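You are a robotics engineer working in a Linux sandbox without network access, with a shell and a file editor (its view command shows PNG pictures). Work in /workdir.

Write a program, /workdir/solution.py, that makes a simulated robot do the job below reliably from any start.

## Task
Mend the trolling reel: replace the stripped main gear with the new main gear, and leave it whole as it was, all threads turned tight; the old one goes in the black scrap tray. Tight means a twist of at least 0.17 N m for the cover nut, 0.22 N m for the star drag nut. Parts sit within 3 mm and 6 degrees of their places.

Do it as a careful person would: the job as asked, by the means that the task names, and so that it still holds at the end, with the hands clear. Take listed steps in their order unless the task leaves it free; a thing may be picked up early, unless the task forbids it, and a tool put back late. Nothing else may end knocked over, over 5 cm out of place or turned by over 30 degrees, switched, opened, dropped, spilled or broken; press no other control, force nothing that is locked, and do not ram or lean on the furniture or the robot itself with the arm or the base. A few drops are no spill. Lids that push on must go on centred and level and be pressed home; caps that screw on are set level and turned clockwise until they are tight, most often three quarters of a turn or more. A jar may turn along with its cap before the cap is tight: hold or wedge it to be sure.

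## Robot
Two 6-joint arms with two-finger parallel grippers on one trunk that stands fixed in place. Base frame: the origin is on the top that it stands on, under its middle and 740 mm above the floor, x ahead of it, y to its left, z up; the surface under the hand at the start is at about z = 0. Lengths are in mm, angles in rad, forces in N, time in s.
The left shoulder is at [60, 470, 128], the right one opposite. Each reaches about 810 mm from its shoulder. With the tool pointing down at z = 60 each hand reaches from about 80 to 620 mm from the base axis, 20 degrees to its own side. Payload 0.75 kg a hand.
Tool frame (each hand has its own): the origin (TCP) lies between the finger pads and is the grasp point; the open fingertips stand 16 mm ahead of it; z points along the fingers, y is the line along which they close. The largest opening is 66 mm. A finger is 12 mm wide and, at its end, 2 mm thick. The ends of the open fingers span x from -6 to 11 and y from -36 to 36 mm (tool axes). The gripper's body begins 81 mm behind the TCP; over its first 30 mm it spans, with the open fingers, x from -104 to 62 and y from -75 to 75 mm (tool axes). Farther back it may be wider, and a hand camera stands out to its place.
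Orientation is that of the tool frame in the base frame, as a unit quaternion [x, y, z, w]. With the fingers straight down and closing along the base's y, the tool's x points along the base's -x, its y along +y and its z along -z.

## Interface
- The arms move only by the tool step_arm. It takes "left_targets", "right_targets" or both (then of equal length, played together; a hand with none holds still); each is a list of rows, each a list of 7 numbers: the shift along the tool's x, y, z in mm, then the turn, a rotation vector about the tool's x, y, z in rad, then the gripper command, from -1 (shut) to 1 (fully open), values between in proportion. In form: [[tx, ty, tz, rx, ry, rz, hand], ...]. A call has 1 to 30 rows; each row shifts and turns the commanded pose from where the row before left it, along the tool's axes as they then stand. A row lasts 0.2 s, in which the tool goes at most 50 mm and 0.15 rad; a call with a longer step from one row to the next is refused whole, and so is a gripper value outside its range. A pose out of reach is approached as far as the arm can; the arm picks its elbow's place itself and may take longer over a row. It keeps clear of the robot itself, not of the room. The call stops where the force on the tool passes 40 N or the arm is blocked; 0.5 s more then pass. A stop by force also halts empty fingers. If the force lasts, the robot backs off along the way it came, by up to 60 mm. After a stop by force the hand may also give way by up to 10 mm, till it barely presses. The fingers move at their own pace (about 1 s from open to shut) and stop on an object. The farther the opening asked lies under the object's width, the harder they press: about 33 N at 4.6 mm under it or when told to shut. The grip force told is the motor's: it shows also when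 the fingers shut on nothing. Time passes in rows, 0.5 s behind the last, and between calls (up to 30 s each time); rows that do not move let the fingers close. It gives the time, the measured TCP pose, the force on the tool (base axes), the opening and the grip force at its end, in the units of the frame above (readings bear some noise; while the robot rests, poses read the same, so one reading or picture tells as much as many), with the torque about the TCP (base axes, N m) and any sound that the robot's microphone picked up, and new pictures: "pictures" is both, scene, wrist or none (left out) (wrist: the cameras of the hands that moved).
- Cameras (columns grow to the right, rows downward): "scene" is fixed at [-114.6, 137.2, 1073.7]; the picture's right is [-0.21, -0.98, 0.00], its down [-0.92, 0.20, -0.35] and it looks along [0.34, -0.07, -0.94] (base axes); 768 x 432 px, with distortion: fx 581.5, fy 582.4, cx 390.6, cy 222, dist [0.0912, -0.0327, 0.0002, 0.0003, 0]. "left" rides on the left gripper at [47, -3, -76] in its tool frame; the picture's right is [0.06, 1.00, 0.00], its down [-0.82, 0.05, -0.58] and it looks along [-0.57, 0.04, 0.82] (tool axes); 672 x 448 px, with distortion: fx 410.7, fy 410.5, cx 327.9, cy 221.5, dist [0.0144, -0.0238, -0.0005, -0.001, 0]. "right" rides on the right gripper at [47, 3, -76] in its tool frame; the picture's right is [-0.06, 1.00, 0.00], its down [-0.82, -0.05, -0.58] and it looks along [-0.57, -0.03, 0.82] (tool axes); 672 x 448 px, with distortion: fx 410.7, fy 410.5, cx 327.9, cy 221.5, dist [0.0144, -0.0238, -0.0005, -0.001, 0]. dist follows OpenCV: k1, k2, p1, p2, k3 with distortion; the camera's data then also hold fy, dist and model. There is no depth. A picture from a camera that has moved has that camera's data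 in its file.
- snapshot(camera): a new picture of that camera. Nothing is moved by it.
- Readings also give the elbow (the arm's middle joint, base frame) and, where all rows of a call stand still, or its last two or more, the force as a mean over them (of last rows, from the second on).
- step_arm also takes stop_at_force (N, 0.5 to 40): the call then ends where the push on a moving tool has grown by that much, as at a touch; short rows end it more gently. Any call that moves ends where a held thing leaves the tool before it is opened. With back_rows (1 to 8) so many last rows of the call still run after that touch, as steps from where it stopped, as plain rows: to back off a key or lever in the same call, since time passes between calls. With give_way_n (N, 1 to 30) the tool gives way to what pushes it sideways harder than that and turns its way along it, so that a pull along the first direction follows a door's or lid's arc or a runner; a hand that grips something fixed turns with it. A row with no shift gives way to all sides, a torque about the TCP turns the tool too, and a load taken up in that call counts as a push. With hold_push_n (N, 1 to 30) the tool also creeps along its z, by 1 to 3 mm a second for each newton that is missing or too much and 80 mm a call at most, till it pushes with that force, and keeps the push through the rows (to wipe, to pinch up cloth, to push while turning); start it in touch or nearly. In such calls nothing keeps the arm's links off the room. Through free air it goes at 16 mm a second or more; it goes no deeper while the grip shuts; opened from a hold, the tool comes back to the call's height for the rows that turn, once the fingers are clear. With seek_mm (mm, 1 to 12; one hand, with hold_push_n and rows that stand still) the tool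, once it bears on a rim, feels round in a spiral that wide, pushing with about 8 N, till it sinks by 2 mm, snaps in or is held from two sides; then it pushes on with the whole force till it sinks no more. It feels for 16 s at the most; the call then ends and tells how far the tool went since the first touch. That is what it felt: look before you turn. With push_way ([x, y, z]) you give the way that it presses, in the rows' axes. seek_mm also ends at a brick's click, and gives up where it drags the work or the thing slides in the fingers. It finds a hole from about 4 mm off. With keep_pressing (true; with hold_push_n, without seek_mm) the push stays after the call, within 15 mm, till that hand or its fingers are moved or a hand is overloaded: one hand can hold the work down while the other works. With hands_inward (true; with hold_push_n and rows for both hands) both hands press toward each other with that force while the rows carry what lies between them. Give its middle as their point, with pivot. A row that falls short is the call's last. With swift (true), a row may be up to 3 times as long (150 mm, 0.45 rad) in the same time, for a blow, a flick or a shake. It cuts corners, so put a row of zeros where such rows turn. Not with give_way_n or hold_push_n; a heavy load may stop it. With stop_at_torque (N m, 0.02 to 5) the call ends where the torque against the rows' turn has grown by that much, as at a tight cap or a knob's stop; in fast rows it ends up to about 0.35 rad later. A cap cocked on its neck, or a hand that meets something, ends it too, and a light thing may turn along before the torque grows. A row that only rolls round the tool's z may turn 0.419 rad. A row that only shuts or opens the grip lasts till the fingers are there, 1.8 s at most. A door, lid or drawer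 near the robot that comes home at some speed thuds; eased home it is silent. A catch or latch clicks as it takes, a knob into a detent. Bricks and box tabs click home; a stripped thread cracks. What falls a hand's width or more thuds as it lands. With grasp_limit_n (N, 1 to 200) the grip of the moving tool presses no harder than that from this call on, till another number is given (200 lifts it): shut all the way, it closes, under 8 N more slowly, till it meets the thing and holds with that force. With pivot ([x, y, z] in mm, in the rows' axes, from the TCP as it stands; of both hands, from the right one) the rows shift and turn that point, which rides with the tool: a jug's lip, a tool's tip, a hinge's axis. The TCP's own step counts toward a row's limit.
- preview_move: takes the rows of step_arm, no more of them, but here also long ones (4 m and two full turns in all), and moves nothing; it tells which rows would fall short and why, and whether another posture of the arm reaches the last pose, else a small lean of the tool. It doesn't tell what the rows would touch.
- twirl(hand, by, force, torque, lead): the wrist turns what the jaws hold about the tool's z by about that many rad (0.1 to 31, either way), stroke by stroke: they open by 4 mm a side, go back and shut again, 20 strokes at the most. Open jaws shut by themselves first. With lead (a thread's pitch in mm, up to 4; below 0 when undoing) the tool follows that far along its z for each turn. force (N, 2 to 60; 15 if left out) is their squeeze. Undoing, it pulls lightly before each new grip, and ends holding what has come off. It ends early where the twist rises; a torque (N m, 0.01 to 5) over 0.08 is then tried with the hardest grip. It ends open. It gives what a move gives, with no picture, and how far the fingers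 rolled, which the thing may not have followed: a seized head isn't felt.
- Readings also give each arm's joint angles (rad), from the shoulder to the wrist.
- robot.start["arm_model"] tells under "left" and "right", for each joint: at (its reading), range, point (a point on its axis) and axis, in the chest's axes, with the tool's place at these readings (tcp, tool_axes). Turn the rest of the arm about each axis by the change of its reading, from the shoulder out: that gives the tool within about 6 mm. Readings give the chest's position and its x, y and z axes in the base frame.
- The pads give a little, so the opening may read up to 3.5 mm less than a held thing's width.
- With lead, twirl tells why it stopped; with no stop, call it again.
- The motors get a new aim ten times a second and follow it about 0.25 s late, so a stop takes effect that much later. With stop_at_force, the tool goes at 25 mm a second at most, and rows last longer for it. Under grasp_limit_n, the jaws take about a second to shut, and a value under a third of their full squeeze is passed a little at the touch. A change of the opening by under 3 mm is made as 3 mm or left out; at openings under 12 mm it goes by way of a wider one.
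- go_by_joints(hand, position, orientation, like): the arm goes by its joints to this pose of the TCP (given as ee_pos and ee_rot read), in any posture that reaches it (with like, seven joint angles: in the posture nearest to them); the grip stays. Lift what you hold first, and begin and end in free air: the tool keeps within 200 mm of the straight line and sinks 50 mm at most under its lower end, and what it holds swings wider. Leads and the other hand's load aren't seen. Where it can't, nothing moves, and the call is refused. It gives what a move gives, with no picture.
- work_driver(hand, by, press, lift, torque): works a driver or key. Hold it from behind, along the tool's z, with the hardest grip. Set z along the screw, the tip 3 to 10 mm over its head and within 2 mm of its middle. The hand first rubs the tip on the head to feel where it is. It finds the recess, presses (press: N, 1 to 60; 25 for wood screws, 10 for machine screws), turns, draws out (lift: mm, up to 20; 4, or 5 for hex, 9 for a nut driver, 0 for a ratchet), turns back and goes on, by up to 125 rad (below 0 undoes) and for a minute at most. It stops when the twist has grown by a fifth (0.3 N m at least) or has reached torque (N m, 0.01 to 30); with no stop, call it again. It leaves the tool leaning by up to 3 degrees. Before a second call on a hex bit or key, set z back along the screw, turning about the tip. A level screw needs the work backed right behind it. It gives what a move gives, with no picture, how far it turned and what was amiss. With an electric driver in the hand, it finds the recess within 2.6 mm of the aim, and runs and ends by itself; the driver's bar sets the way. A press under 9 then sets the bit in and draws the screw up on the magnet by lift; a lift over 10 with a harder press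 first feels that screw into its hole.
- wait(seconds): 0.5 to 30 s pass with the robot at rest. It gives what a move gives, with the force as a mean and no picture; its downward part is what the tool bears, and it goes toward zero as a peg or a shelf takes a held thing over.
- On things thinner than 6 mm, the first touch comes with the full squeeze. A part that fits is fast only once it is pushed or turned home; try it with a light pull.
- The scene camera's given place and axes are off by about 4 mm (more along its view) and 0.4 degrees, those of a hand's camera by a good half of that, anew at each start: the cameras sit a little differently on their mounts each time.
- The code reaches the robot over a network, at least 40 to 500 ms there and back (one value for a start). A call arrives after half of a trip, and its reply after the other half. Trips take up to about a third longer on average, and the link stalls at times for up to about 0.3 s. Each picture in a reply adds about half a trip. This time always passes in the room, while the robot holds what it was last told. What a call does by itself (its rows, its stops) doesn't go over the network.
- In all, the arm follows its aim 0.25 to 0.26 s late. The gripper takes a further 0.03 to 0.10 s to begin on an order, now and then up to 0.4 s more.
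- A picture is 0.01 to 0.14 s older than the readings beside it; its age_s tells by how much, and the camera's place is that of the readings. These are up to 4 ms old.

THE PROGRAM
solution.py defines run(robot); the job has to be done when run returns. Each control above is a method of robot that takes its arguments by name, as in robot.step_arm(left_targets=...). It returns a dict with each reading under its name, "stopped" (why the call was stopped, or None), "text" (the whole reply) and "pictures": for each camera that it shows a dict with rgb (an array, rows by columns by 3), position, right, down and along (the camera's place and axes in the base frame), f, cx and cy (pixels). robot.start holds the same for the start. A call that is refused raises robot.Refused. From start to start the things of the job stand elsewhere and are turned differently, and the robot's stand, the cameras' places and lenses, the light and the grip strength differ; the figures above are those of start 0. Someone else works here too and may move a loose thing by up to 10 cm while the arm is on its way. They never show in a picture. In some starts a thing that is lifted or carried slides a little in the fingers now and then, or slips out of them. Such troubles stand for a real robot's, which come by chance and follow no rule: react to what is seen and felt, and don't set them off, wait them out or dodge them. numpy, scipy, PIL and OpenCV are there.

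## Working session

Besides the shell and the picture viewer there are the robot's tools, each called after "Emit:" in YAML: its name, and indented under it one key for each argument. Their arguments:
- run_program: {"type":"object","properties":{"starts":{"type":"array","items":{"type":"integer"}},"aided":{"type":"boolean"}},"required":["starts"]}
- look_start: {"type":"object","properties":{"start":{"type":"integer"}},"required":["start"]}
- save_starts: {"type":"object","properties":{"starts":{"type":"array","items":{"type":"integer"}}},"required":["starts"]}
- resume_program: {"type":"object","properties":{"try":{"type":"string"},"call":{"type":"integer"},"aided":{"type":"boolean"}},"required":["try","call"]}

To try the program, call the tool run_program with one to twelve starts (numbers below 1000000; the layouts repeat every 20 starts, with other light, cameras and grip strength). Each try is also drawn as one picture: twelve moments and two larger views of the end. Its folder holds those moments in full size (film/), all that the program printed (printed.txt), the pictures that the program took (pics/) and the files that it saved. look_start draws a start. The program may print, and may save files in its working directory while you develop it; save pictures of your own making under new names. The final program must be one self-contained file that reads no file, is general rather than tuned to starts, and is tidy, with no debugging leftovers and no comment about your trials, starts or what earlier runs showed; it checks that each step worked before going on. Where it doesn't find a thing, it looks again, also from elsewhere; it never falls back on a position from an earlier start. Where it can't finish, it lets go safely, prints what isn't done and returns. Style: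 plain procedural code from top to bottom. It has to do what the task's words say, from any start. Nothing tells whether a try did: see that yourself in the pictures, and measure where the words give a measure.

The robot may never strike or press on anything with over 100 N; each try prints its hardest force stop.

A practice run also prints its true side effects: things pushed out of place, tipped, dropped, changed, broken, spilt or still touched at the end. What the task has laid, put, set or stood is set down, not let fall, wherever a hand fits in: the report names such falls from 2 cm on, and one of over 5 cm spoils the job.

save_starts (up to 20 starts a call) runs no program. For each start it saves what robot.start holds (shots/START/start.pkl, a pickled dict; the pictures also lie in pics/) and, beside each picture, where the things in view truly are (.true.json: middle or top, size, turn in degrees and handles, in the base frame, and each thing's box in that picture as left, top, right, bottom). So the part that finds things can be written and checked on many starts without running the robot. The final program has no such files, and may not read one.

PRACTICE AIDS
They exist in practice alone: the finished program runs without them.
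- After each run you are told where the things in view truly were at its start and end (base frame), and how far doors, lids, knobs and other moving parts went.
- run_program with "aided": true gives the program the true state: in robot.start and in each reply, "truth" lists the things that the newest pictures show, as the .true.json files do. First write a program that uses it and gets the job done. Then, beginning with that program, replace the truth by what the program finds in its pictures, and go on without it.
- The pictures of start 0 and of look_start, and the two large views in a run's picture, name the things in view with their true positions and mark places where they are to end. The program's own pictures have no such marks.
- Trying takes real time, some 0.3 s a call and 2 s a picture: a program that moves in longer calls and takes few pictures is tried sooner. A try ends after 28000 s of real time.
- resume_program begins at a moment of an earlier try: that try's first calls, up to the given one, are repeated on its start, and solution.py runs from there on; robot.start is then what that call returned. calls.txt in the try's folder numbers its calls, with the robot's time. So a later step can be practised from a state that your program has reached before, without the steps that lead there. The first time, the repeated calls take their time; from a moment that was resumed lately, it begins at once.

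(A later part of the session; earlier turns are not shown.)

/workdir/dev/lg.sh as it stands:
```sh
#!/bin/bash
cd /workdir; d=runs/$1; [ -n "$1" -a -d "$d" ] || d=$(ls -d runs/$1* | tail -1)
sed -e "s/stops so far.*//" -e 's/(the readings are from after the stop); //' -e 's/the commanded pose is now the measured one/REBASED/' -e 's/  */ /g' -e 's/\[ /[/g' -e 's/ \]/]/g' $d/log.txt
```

Emit:
run_program:
  starts: [139,140,141,142,143,144]
  aided: true

```text
start 139: the program ran to its end; ended at 3872 s after 1896 calls; force stops 0; side effects: troll crank on the floor; picture: runs/043_start139/film.png
truly, at the start (base frame, mm): trolling reel middle [143.0, -13.0, 96.0], turned -86.0 degrees; new main gear middle [150.0, 275.0, 13.0], turned -111.0 degrees; side cover middle [143.0, -15.0, 117.0], turned -86.0 degrees; reel crank middle [145.0, -43.0, 187.0], turned -86.0 degrees; cover nut middle [143.0, -3.0, 142.0], turned -86.0 degrees; star drag nut middle [145.0, -43.0, 164.0], turned -86.0 degrees; crank cap middle [145.0, -43.0, 189.0], turned -86.0 degrees; black scrap tray top [170.0, -226.0, 4.0], turned -90.0 degrees; black scrap tray middle [170.0, -226.0, 15.0], turned -90.0 degrees; decoy motor middle [480.0, 390.0, 27.0], turned 102.0 degrees; gear change leaflet middle [485.0, -31.0, 133.0], turned -90.0 degrees; white spares tray middle [150.0, 275.0, 8.0], turned -111.0 degrees
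truly, at the end (base frame, mm): trolling reel middle [142.0, -17.0, 96.0], turned -87.0 degrees; side cover middle [143.0, -19.0, 117.0], turned -87.0 degrees; cover nut middle [142.0, -7.0, 142.0], turned -158.0 degrees; star drag nut middle [144.0, -47.0, 164.0], turned 17.0 degrees; crank cap middle [244.0, -546.0, 9.0], turned 156.0 degrees; stripped main gear middle [170.0, -228.0, 13.0], turned -109.0 degrees; black scrap tray top [170.0, -226.0, 4.0], turned -90.0 degrees; decoy motor middle [480.0, 390.0, 27.0], turned 102.0 degrees; white spares tray middle [150.0, 275.0, 8.0], turned -111.0 degrees; black scrap tray middle [170.0, -226.0, 15.0], turned -90.0 degrees
Mishap: the crank cap has slipped from the fingers.
Mishap: the drag drum has slipped from the fingers.
Mishap: the stripped gear has slipped from the fingers.
Mishap: the crank has slipped from the fingers.
Mishap: the crank is not where it was.
Mishap: the crank is not where it was.
Mishap: a place is out of reach.
Mishap: a place is out of reach.
Mishap: a place is out of reach.
Mishap: a place is out of reach.
Not done: fit the crank; fit the crank cap.

start 140: the program ran to its end; ended at 2296 s after 1569 calls; force stops 0; side effects: none; picture: runs/043_start140/film.png
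truly, at the start (base frame, mm): trolling reel middle [218.0, -14.0, 96.0], turned -55.0 degrees; new main gear middle [213.0, 205.0, 13.0], turned -97.0 degrees; side cover middle [219.0, -16.0, 117.0], turned -55.0 degrees; reel crank middle [236.0, -38.0, 187.0], turned -55.0 degrees; cover nut middle [213.0, -6.0, 142.0], turned -55.0 degrees; star drag nut middle [236.0, -38.0, 164.0], turned -55.0 degrees; crank cap middle [236.0, -38.0, 189.0], turned -55.0 degrees; black scrap tray top [200.0, -279.0, 4.0], turned -89.0 degrees; black scrap tray middle [200.0, -279.0, 15.0], turned -89.0 degrees; gear change leaflet middle [523.0, -143.0, 133.0], turned -87.0 degrees; decoy motor middle [530.0, 340.0, 27.0], turned 102.0 degrees; white spares tray middle [213.0, 205.0, 8.0], turned -97.0 degrees
truly, at the end (base frame, mm): trolling reel middle [217.0, -17.0, 96.0], turned -55.0 degrees; new main gear middle [234.0, -42.0, 105.0], turned -67.0 degrees; side cover middle [219.0, -17.0, 117.0], turned -55.0 degrees; reel crank middle [234.0, -41.0, 187.0], turned -55.0 degrees; cover nut middle [212.0, -8.0, 143.0], turned -152.0 degrees; star drag nut middle [234.0, -41.0, 164.0], turned 51.0 degrees; crank cap middle [234.0, -41.0, 189.0], turned -56.0 degrees; stripped main gear middle [184.0, -301.0, 13.0], turned -130.0 degrees; black scrap tray top [185.0, -302.0, 4.0], turned -92.0 degrees; black scrap tray middle [185.0, -302.0, 15.0], turned -92.0 degrees; decoy motor middle [530.0, 340.0, 27.0], turned 102.0 degrees; white spares tray middle [213.0, 205.0, 8.0], turned -97.0 degrees; gear change leaflet middle [523.0, -143.0, 133.0], turned -87.0 degrees
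Mishap: the crank has slipped from the fingers.
Mishap: the new gear has slipped from the fingers.
Mishap: the cover nut has slipped from the fingers.
Mishap: a place is out of reach.
Mishap: a place is out of reach.
The reel is mended.

start 141: the program ran to its end; ended at 2558 s after 1523 calls; force stops 1, the hardest at 40 N; side effects: none; picture: runs/043_start141/film.png
truly, at the start (base frame, mm): trolling reel middle [209.0, -94.0, 96.0], turned -120.0 degrees; new main gear middle [248.0, 166.0, 13.0], turned -109.0 degrees; side cover middle [208.0, -96.0, 117.0], turned -120.0 degrees; reel crank middle [194.0, -120.0, 187.0], turned -120.0 degrees; cover nut middle [214.0, -85.0, 142.0], turned -120.0 degrees; star drag nut middle [194.0, -120.0, 164.0], turned -120.0 degrees; crank cap middle [194.0, -120.0, 189.0], turned -120.0 degrees; black scrap tray top [221.0, -331.0, 4.0], turned -94.0 degrees; black scrap tray middle [221.0, -331.0, 15.0], turned -94.0 degrees; gear change leaflet middle [556.0, -193.0, 133.0], turned -90.0 degrees; white spares tray middle [248.0, 166.0, 8.0], turned -109.0 degrees
truly, at the end (base frame, mm): trolling reel middle [209.0, -94.0, 96.0], turned -121.0 degrees; new main gear middle [194.0, -120.0, 105.0], turned -111.0 degrees; side cover middle [209.0, -95.0, 117.0], turned -122.0 degrees; reel crank middle [194.0, -120.0, 187.0], turned 60.0 degrees; cover nut middle [214.0, -85.0, 143.0], turned 33.0 degrees; star drag nut middle [194.0, -119.0, 164.0], turned -76.0 degrees; crank cap middle [194.0, -119.0, 189.0], turned -115.0 degrees; stripped main gear middle [221.0, -336.0, 13.0], turned -140.0 degrees; black scrap tray top [222.0, -335.0, 4.0], turned -93.0 degrees; black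 scrap tray middle [222.0, -335.0, 15.0], turned -93.0 degrees; white spares tray middle [248.0, 166.0, 8.0], turned -109.0 degrees; decoy motor middle [580.0, 290.0, 27.0], turned 102.0 degrees; gear change leaflet middle [556.0, -193.0, 133.0], turned -90.0 degrees
Mishap: the crank has slipped from the fingers.
Mishap: the cover nut has slipped from the fingers.
Mishap: the new gear has slipped from the fingers.
Mishap: the drag drum has slipped from the fingers.
Mishap: the cover nut has slipped from the fingers.
Mishap: the fingers have missed the cover nut.
Mishap: the crank has slipped from the fingers.
Mishap: the crank cap has slipped from the fingers.
The reel is mended.

start 142: the program ran to its end; ended at 1943 s after 1216 calls; force stops 0; side effects: none; picture: runs/043_start142/film.png
truly, at the start (base frame, mm): trolling reel middle [167.0, -43.0, 96.0], turned -95.0 degrees; new main gear middle [213.0, 195.0, 13.0], turned -81.0 degrees; side cover middle [167.0, -45.0, 117.0], turned -95.0 degrees; reel crank middle [164.0, -72.0, 187.0], turned -95.0 degrees; cover nut middle [168.0, -33.0, 142.0], turned -95.0 degrees; star drag nut middle [164.0, -72.0, 164.0], turned -95.0 degrees; crank cap middle [164.0, -72.0, 189.0], turned -95.0 degrees; black scrap tray top [172.0, -273.0, 4.0], turned -89.0 degrees; black scrap tray middle [172.0, -273.0, 15.0], turned -89.0 degrees; gear change leaflet middle [514.0, -99.0, 133.0], turned -96.0 degrees; decoy motor middle [530.0, 340.0, 27.0], turned 102.0 degrees; white spares tray middle [213.0, 195.0, 8.0], turned -81.0 degrees
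truly, at the end (base frame, mm): trolling reel middle [167.0, -43.0, 96.0], turned -95.0 degrees; new main gear middle [164.0, -72.0, 105.0], turned -63.0 degrees; side cover middle [167.0, -44.0, 117.0], turned -96.0 degrees; reel crank middle [164.0, -72.0, 187.0], turned -95.0 degrees; cover nut middle [168.0, -33.0, 143.0], turned -151.0 degrees; star drag nut middle [164.0, -73.0, 164.0], turned 136.0 degrees; crank cap middle [164.0, -73.0, 189.0], turned -96.0 degrees; stripped main gear middle [171.0, -276.0, 13.0], turned -119.0 degrees; black scrap tray top [172.0, -275.0, 4.0], turned -89.0 degrees; black scrap tray middle [172.0, -275.0, 15.0], turned -89.0 degrees; decoy motor middle [530.0, 340.0, 27.0], turned 102.0 degrees; white spares tray middle [213.0, 195.0, 8.0], turned -81.0 degrees
Mishap: the crank has slipped from the fingers.
Mishap: the star drag nut has slipped from the fingers.
Mishap: the stripped gear has slipped from the fingers.
The reel is mended.

start 143: the program ran to its end; ended at 2657 s after 1190 calls; force stops 0; side effects: none; picture: runs/043_start143/film.png
truly, at the start (base frame, mm): trolling reel middle [166.0, 41.0, 96.0], turned -98.0 degrees; new main gear middle [143.0, 267.0, 13.0], turned -99.0 degrees; side cover middle [165.0, 39.0, 117.0], turned -98.0 degrees; spacer sleeve middle [162.0, 11.0, 150.0], turned -98.0 degrees; reel crank middle [162.0, 11.0, 187.0], turned -98.0 degrees; cover nut middle [167.0, 51.0, 142.0], turned -98.0 degrees; star drag nut middle [162.0, 11.0, 164.0], turned -98.0 degrees; crank cap middle [162.0, 11.0, 189.0], turned -98.0 degrees; black scrap tray top [172.0, -240.0, 4.0], turned -96.0 degrees; gear change leaflet middle [462.0, -72.0, 133.0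], turned -95.0 degrees; black scrap tray middle [172.0, -240.0, 15.0], turned -96.0 degrees; white spares tray middle [143.0, 267.0, 8.0], turned -99.0 degrees
truly, at the end (base frame, mm): trolling reel middle [166.0, 41.0, 96.0], turned -97.0 degrees; new main gear middle [143.0, 267.0, 13.0], turned -99.0 degrees; drag drum middle [347.0, -464.0, 5.0], turned -166.0 degrees; side cover middle [446.0, -588.0, 25.0], turned -107.0 degrees; spacer sleeve middle [295.0, -549.0, 8.0], turned 161.0 degrees; reel crank middle [290.0, -624.0, 18.0], turned 146.0 degrees; cover nut middle [345.0, -549.0, 13.0], turned 40.0 degrees; star drag nut middle [275.0, -450.0, 6.0], turned -58.0 degrees; crank cap middle [244.0, -549.0, 9.0], turned 160.0 degrees; stripped main gear middle [162.0, 12.0, 105.0], turned -98.0 degrees; black scrap tray top [172.0, -240.0, 4.0], turned -96.0 degrees; decoy motor middle [480.0, 390.0, 27.0], turned 102.0 degrees; white spares tray middle [143.0, 267.0, 8.0], turned -99.0 degrees; black scrap tray middle [172.0, -240.0, 15.0], turned -96.0 degrees
Mishap: the star drag nut has slipped from the fingers.
Mishap: the cover nut has slipped from the fingers.
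Mishap: the drag drum has slipped from the fingers.
Mishap: the stripped gear has slipped from the fingers.
Mishap: the stripped gear is nowhere to be seen.
Mishap: the stripped gear is nowhere to be seen.
Mishap: the stripped gear is nowhere to be seen.
Mishap: the stripped gear is nowhere to be seen.
Mishap: the stripped gear is nowhere to be seen.
Mishap: the stripped gear is nowhere to be seen.
Not done: put the stripped gear in the scrap tray; fit the new gear; fit the drag drum; fit the side cover; fit the cover nut; fit the spacer sleeve; fit the star drag nut; fit the crank; fit the crank cap.

start 144: the program ran to its end; ended at 840 s after 557 calls; force stops 5, the hardest at 49 N; side effects: none; picture: runs/043_start144/film.png
truly, at the start (base frame, mm): trolling reel middle [197.0, 25.0, 96.0], turned -94.0 degrees; new main gear middle [186.0, 311.0, 13.0], turned -106.0 degrees; side cover middle [197.0, 23.0, 117.0], turned -94.0 degrees; spacer sleeve middle [195.0, -5.0, 150.0], turned -94.0 degrees; reel crank middle [195.0, -5.0, 187.0], turned -94.0 degrees; cover nut middle [198.0, 35.0, 142.0], turned -94.0 degrees; star drag nut middle [195.0, -5.0, 164.0], turned -94.0 degrees; crank cap middle [195.0, -5.0, 189.0], turned -94.0 degrees; black scrap tray top [176.0, -176.0, 4.0], turned -85.0 degrees; black scrap tray middle [176.0, -176.0, 15.0], turned -85.0 degrees; gear change leaflet middle [521.0, -45.0, 133.0], turned -94.0 degrees; white spares tray middle [186.0, 311.0, 8.0], turned -106.0 degrees
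truly, at the end (base frame, mm): trolling reel middle [197.0, 25.0, 96.0], turned -94.0 degrees; new main gear middle [186.0, 311.0, 13.0], turned -106.0 degrees; side cover middle [197.0, 23.0, 117.0], turned -94.0 degrees; spacer sleeve middle [86.0, -110.0, 9.0], turned -91.0 degrees; reel crank middle [287.0, -623.0, 18.0], turned 145.0 degrees; cover nut middle [198.0, 35.0, 142.0], turned -94.0 degrees; star drag nut middle [270.0, -451.0, 6.0], turned -178.0 degrees; crank cap middle [243.0, -549.0, 9.0], turned 67.0 degrees; black scrap tray top [176.0, -176.0, 4.0], turned -85.0 degrees; white spares tray middle [186.0, 311.0, 8.0], turned -106.0 degrees; decoy motor middle [530.0, 440.0, 27.0], turned 102.0 degrees; black scrap tray middle [176.0, -176.0, 15.0], turned -85.0 degrees
Mishap: the crank cap has slipped from the fingers.
Mishap: the hand has no room to take the crank cap.
Mishap: the hand has no room to take the crank cap.
Mishap: the hand has no room to take the crank cap.
Mishap: the spacer sleeve has slipped from the fingers.
Mishap: the spacer sleeve is not where it was.
Mishap: the right hand has met something.
Mishap: the right hand has met something.
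Mishap: the right hand has met something.
Mishap: the right hand has met something.
Mishap: the right hand has met something.
Not done: take off the spacer sleeve; take off the cover nut; take off the side cover; take off the drag drum; put the stripped gear in the scrap tray; fit the new gear; fit the drag drum; fit the side cover; fit the cover nut; fit the spacer sleeve; fit the star drag nut; fit the crank; fit the crank cap.
```

```bash
cd /workdir/dev; cat ev.sh; grep -n -E 'SABOTAGE|TROUBLE|LOCATED|LEAFLET' ../runs/043_start139/log.txt | cut -c1-170; N=$(grep -n 'SABOTAGE crank' ../runs/043_start139/log.txt | tail -1 | cut -d: -f1); tail -n +$N ../runs/043_start139/log.txt | grep -v -E 'settle|surprise|lower|^\[[0-9]+\] see ' | head -50 | cut -c1-190
```

```text
#!/bin/bash
# ev.sh RUN FROM TO : the events of a run
./lg.sh $1 | awk -F'[][]' -v a=${2:-0} -v b=${3:-99999} '$2>=a && $2<=b' | grep -E "search|LOCATED|TROUBLE|GRIP|SABOT|part |set |fitted|rests" | sed -e 's/; cpu.*//' | cut -c1-${W:-150}
17:[15] LEAFLET [491.72 -30.46   0.36] -0.13213307282098222 ([485.0, -31.0, 133.0], -90.0, 0)
77:[137] LOCATED tray [ 170.69 -232.65   -0.57] [-0. -0.  1.] truth ([170.0, -226.0, 15.0], -90.0, 0)
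90:[149] SABOTAGE cap [140.3, -39.9, 235.8]
93:[149] TROUBLE the crank cap has slipped from the fingers [148.29 -46.04 236.48]
109:[196] LOCATED cap [149.11 -49.84 182.72] [ 0.01 -0.01  1.  ] truth ([145.0, -43.0, 190.0], -90.0, 0)
411:[618] SABOTAGE drum [140.0, -39.2, 222.5]
413:[618] TROUBLE the drag drum has slipped from the fingers [148.47 -44.42 222.9 ]
419:[639] LOCATED drum [148.1  -46.49 111.69] [ 0.06 -0.06  1.  ] truth ([145.0, -43.0, 119.0], -100.0, 0)
457:[684] SABOTAGE old [140.3, -40.4, 230.7]
459:[684] TROUBLE the stripped gear has slipped from the fingers [149.07 -44.64 230.94]
466:[707] LOCATED old [150.88 -45.8   93.84] [-0.02 -0.01  1.  ] truth ([145.0, -42.0, 105.0], -86.0, 0)
495:[742] LOCATED new [154.05 270.81   2.21] [-0.01  0.    1.  ] truth ([150.0, 275.0, 13.0], -111.0, 0)
876:[1286] SABOTAGE crank [295.0, -619.1, 221.3]
879:[1286] TROUBLE the crank has slipped from the fingers [ 289.16 -626.13  222.67]
930:[1432] LOCATED crank [ 146.91 -119.17   20.71] [-0.01 -0.96 -0.28] truth ([-58.0, -1306.0, -729.0], -125.0, 93)
933:[1437] TROUBLE the crank is not where it was [ 194.72 -154.18   77.33]
1005:[1633] LOCATED crank [ 160.34 -166.89   16.12] [0.02 0.99 0.16] truth ([-58.0, -1306.0, -729.0], -125.0, 93)
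1008:[1638] TROUBLE the crank is not where it was [ 119.41 -155.17   90.17]
1074:[1834] LOCATED crank [ 146.78 -155.31    9.05] [0.02 0.96 0.28] truth ([-58.0, -1306.0, -729.0], -125.0, 93)
1076:[1836] TROUBLE a place is out of reach [ 298.84 -469.41  299.05]
1081:[1851] TROUBLE a place is out of reach [ 187.47 -275.03  220.4 ]
1086:[1868] TROUBLE a place is out of reach [ 187.37 -274.64  220.67]
1091:[1885] TROUBLE a place is out of reach [ 187.1  -274.22  220.89]
[1286] SABOTAGE crank [295.0, -619.1, 221.3]
[1286] HEARD heard: thud, thud
[1286] STOP pad [ 286.1 -624.   205. ] z [-0.   0.3] lag [   4.6   -5.9 -173.9   -1.5   -1.3   -1.4] w 37.1 F [ 0.4 -0.4 -4.2] [-0.06 -0.18  0.  ] roll 0.01 heard: thud, thud
[1286] TROUBLE the crank has slipped from the fingers [ 289.16 -626.13  222.67]
[1301] tray 0.87 [-1.13  1.88 -2.37  0.    0.    0.76] [ 171.09 -227.67   -3.01] ([170.0, -226.0, 15.0], -90.0, 0)
[1304] search crank 0.03 [ 525. -588.   12.] 93; 0.02 [ 552. -589.   10.] 87; 0.02 [ 550. -596.   -0.] 1; cpu 164
[1306] search crank 0.06 [ 245. -503.   -1.] 10; 0.05 [ 241. -503.    5.] 13; 0.05 [ 223. -511.   36.] 171; cpu 173
[1308] search crank 0.04 [ 193. -553.   -2.] 8; 0.03 [ 199. -528.   -1.] 6; 0.03 [ 210. -586.   -1.] 8; cpu 180
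[1311] search crank 0.10 [ 130. -553.   36.] 176; 0.06 [ 139. -541.   36.] 174; 0.04 [ 136. -528.   14.] 101; cpu 189
[1313] search crank 0.19 [124. 214.  11.] 89; 0.14 [122. 214.  11.] 88; 0.13 [124. 216.  32.] 177; cpu 200
[1315] search crank 0.16 [207. 251.  28.] 123; 0.12 [138. 207.  12.] 92; 0.12 [138. 207.  12.] 92; cpu 203
[1317] search crank 0.12 [154. 208.   5.] 61; 0.11 [121. 229.  23.] 64; 0.11 [121. 229.  23.] 64; cpu 205
[1319] search crank 0.14 [144. 213.   6.] 66; 0.13 [124. 214.  15.] 102; 0.13 [124. 219.  29.] 107; cpu 207
[1323] search crank 0.10 [110. -20. 133.] 109; 0.08 [62. -7. 17.] 18; 0.08 [58. -6.  0.] 8; cpu 216
[1325] search crank 0.16 [ 115. -200.   34.] 86; 0.11 [ 114. -193.   19.] 85; 0.11 [  95. -216.   34.] 174; cpu 235
[1327] search crank 0.13 [  93. -186.    2.] 10; 0.12 [  93. -186.    2.] 10; 0.11 [ 100. -186.   12.] 88; cpu 237
[1329] search crank 0.15 [  91. -187.   -1.] 9; 0.15 [ 109. -185.   16.] 105; 0.13 [  90. -188.    9.] 14; cpu 239
[1331] search crank 0.16 [ 112. -187.   13.] 94; 0.15 [  91. -193.   38.] 171; 0.15 [ 113. -184.    3.] 93; cpu 241
[1336] search crank 0.11 [219. 253.  14.] 99; 0.11 [218. 247.   5.] 103; 0.05 [202. -22.  56.] 176; cpu 260
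[1339] search crank 0.03 [ 281. -564.   36.] 172; 0.03 [ 284. -552.   36.] 172; 0.03 [ 266. -585.   36.] 172; cpu 270
[1342] search crank 0.10 [517. 363.  35.] 136; 0.09 [516. 363.  36.] 136; 0.09 [314. 635.  -3.] 13; cpu 279
[1345] search crank 0.21 [ 167. -164.   13.] 97; 0.18 [ 162. -114.   11.] 95; 0.17 [ 165. -115.   11.] 92; cpu 288
[1348] search crank 0.32 [ 147. -119.   21.] 106; 0.32 [ 148. -123.   31.] 109; 0.26 [ 165. -118.   19.] 99; cpu 290
[1353] search crank 0.19 [ 177. -116.   17.] 101; 0.16 [ 177. -115.   14.] 95; 0.15 [ 156. -160.   15.] 99; cpu 292
[1358] search crank 0.30 [ 160. -119.   19.] 101; 0.25 [ 159. -119.   23.] 109; 0.20 [ 160. -165.   10.] 72; cpu 294
[1361] search crank 0.26 [ 148. -161.   10.] 89; 0.21 [ 148. -161.    9.] 87; 0.18 [ 114. -238.   34.] 145; cpu 302
[1363] search crank 0.16 [ 111. -227.   14.] 96; 0.12 [  99. -218.   26.] 9; 0.09 [ 106. -195.   35.] 178; cpu 304
[1365] search crank 0.21 [  92. -195.   31.] 76; 0.20 [ 109. -186.   14.] 103; 0.20 [ 109. -186.   14.] 103; cpu 306
[1367] search crank 0.16 [ 110. -198.   36.] 93; 0.15 [ 115. -181.   -1.] 99; 0.14 [ 113. -186.   11.] 97; cpu 308
[1371] search crank 0.31 [ 148. -124.   32.] 110; 0.26 [ 165. -118.   18.] 100; 0.24 [ 147. -118.   18.] 103; cpu 310
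[1376] search crank 0.25 [ 158. -117.   16.] 101; 0.23 [ 175. -168.   19.] 86; 0.22 [ 175. -110.    4.] 111; cpu 312
[1380] search crank 0.30 [ 161. -119.   19.] 100; 0.26 [ 159. -121.   28.] 109; 0.21 [ 178. -167.   16.] 74; cpu 314
[1385] search crank 0.10 [215. 247.  16.] 96; 0.10 [218. 245.  13.] 98; 0.06 [169. 336.  36.] 151; cpu 322
[1388] search crank 0.16 [ 256. -268.   41.] 95; 0.16 [ 256. -274.   47.] 98; 0.12 [ 234. -265.   63.] 174; cpu 330
[1390] search crank 0.09 [ 198. -303.   10.] 84; 0.08 [ 245. -251.   57.] 179; 0.07 [ 246. -240.    9.] 170; cpu 332
[1392] search crank 0.18 [ 233. -239.   48.] 110; 0.11 [ 242. -236.   17.] 101; 0.11 [ 240. -247.   26.] 106; cpu 334
[1394] search crank 0.14 [ 243. -238.   22.] 102; 0.13 [ 245. -233.   17.] 103; 0.12 [ 244. -233.   17.] 100; cpu 336
[1398] search crank 0.07 [163. 634.  -1.] 11; 0.07 [471. 662.  12.] 93; 0.07 [471. 664.  19.] 115; cpu 345
[1401] search crank 0.17 [ 158. -161.   19.] 110; 0.14 [ 174. -143.   18.] 5; 0.14 [ 157. -159.   25.] 105; cpu 352
[1403] search crank 0.15 [ 160. -293.    9.] 84; 0.15 [ 180. -293.    9.] 85; 0.12 [ 172. -302.   15.] 96; cpu 360
[1405] search crank 0.15 [ 176. -312.   33.] 82; 0.14 [ 140. -304.   10.] 85; 0.13 [ 131. -308.   22.] 81; cpu 362
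[1407] search crank 0.09 [ 195. -303.   11.] 89; 0.09 [ 156. -302.   13.] 93; 0.08 [ 156. -304.   10.] 91; cpu 364
[1409] search crank 0.12 [ 157. -299.   30.] 97; 0.12 [ 137. -307.   20.] 85; 0.12 [ 149. -306.   15.] 79; cpu 366
[1411] search crank 0.14 [ 140. -304.   11.] 86; 0.14 [ 131. -309.   25.] 81; 0.13 [ 176. -304.   13.] 85; cpu 368
[1413] search crank 0.13 [ 188. -289.   -8.] 92; 0.11 [ 180. -293.   10.] 90; 0.10 [ 171. -304.   12.] 89; cpu 370
[1415] search crank 0.18 [ 165. -309.   37.] 71; 0.13 [ 172. -304.   13.] 87; 0.10 [ 137. -305.   15.] 89; cpu 372
[1420] search crank 0.11 [217. 259.  36.] 170; 0.11 [204.  -3. 140.] 91; 0.11 [204.  -1. 141.] 91; cpu 382
[1423] search crank 0.05 [ 195. -551.   -1.] 4; 0.04 [ 195. -539.   -2.] 7; 0.04 [ 196. -538.   -1.] 5; cpu 390
[1426] search crank 0.16 [222. 246.  11.] 103; 0.16 [222. 248.  13.] 103; 0.13 [225. 252.  13.] 97; cpu 398
[1428] search crank 0.09 [217. 253.  18.] 111; 0.08 [213. 235.  10.] 110; 0.08 [203. 236.   4.] 71; cpu 400
```

```bash
cd /workdir; ls; ls dev; wc -l dev/*.py | tail -50
```

```text
__pycache__
bak37
bak42
dev
pics
runs
shots
solution.py
start0
v
b.sh
build.sh
bundle.py
c1.py
c2.py
c3.py
c4.py
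c5.py
c6.py
c7.py
c8.py
ck.sh
ctl.py
ed.py
eq.py
ev.sh
f1.py
f2.py
f3.py
f4.py
f5.py
f6.py
f7.py
f8.py
f9.py
final.py
find.py
g1.py
geo.py
hand.py
handeye.pkl
harness.py
kin.py
lf.py
lf2.py
lg.sh
main.py
mont.py
old
only2.py
p1.py
p2.py
p3.py
parts.py
plan.py
poses0.pkl
poses1.pkl
poses2.pkl
rb.sh
real.py
rs.py
s1.py
s2.py
s3.py
s4.py
s5.py
s6.py
s7.py
sab.py
sab2.py
see.py
st1.py
t1.py
t10.py
t2.py
t3.py
t4.py
t5.py
t6.py
t7.py
t8.py
t9.py
util.py
vw.py
work.py
y1.py
y2.py
y3.py
y4.py
    12 dev/f8.py
    12 dev/f9.py
    22 dev/final.py
   228 dev/find.py
    16 dev/g1.py
   332 dev/geo.py
    50 dev/hand.py
    68 dev/harness.py
    39 dev/kin.py
    29 dev/lf.py
    18 dev/lf2.py
   139 dev/main.py
    17 dev/mont.py
     2 dev/only2.py
    22 dev/p1.py
    28 dev/p2.py
     9 dev/p3.py
   139 dev/parts.py
   184 dev/plan.py
     8 dev/real.py
    12 dev/rs.py
    29 dev/s1.py
    15 dev/s2.py
    19 dev/s3.py
    14 dev/s4.py
    10 dev/s5.py
    20 dev/s6.py
    32 dev/s7.py
     1 dev/sab.py
    17 dev/sab2.py
   214 dev/see.py
    11 dev/st1.py
    26 dev/t1.py
    15 dev/t10.py
    14 dev/t2.py
     5 dev/t3.py
    31 dev/t4.py
    10 dev/t5.py
    15 dev/t6.py
    18 dev/t7.py
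     9 dev/t8.py
     9 dev/t9.py
    36 dev/util.py
    24 dev/vw.py
   324 dev/work.py
    14 dev/y1.py
    59 dev/y2.py
    13 dev/y3.py
    15 dev/y4.py
  3039 total
```

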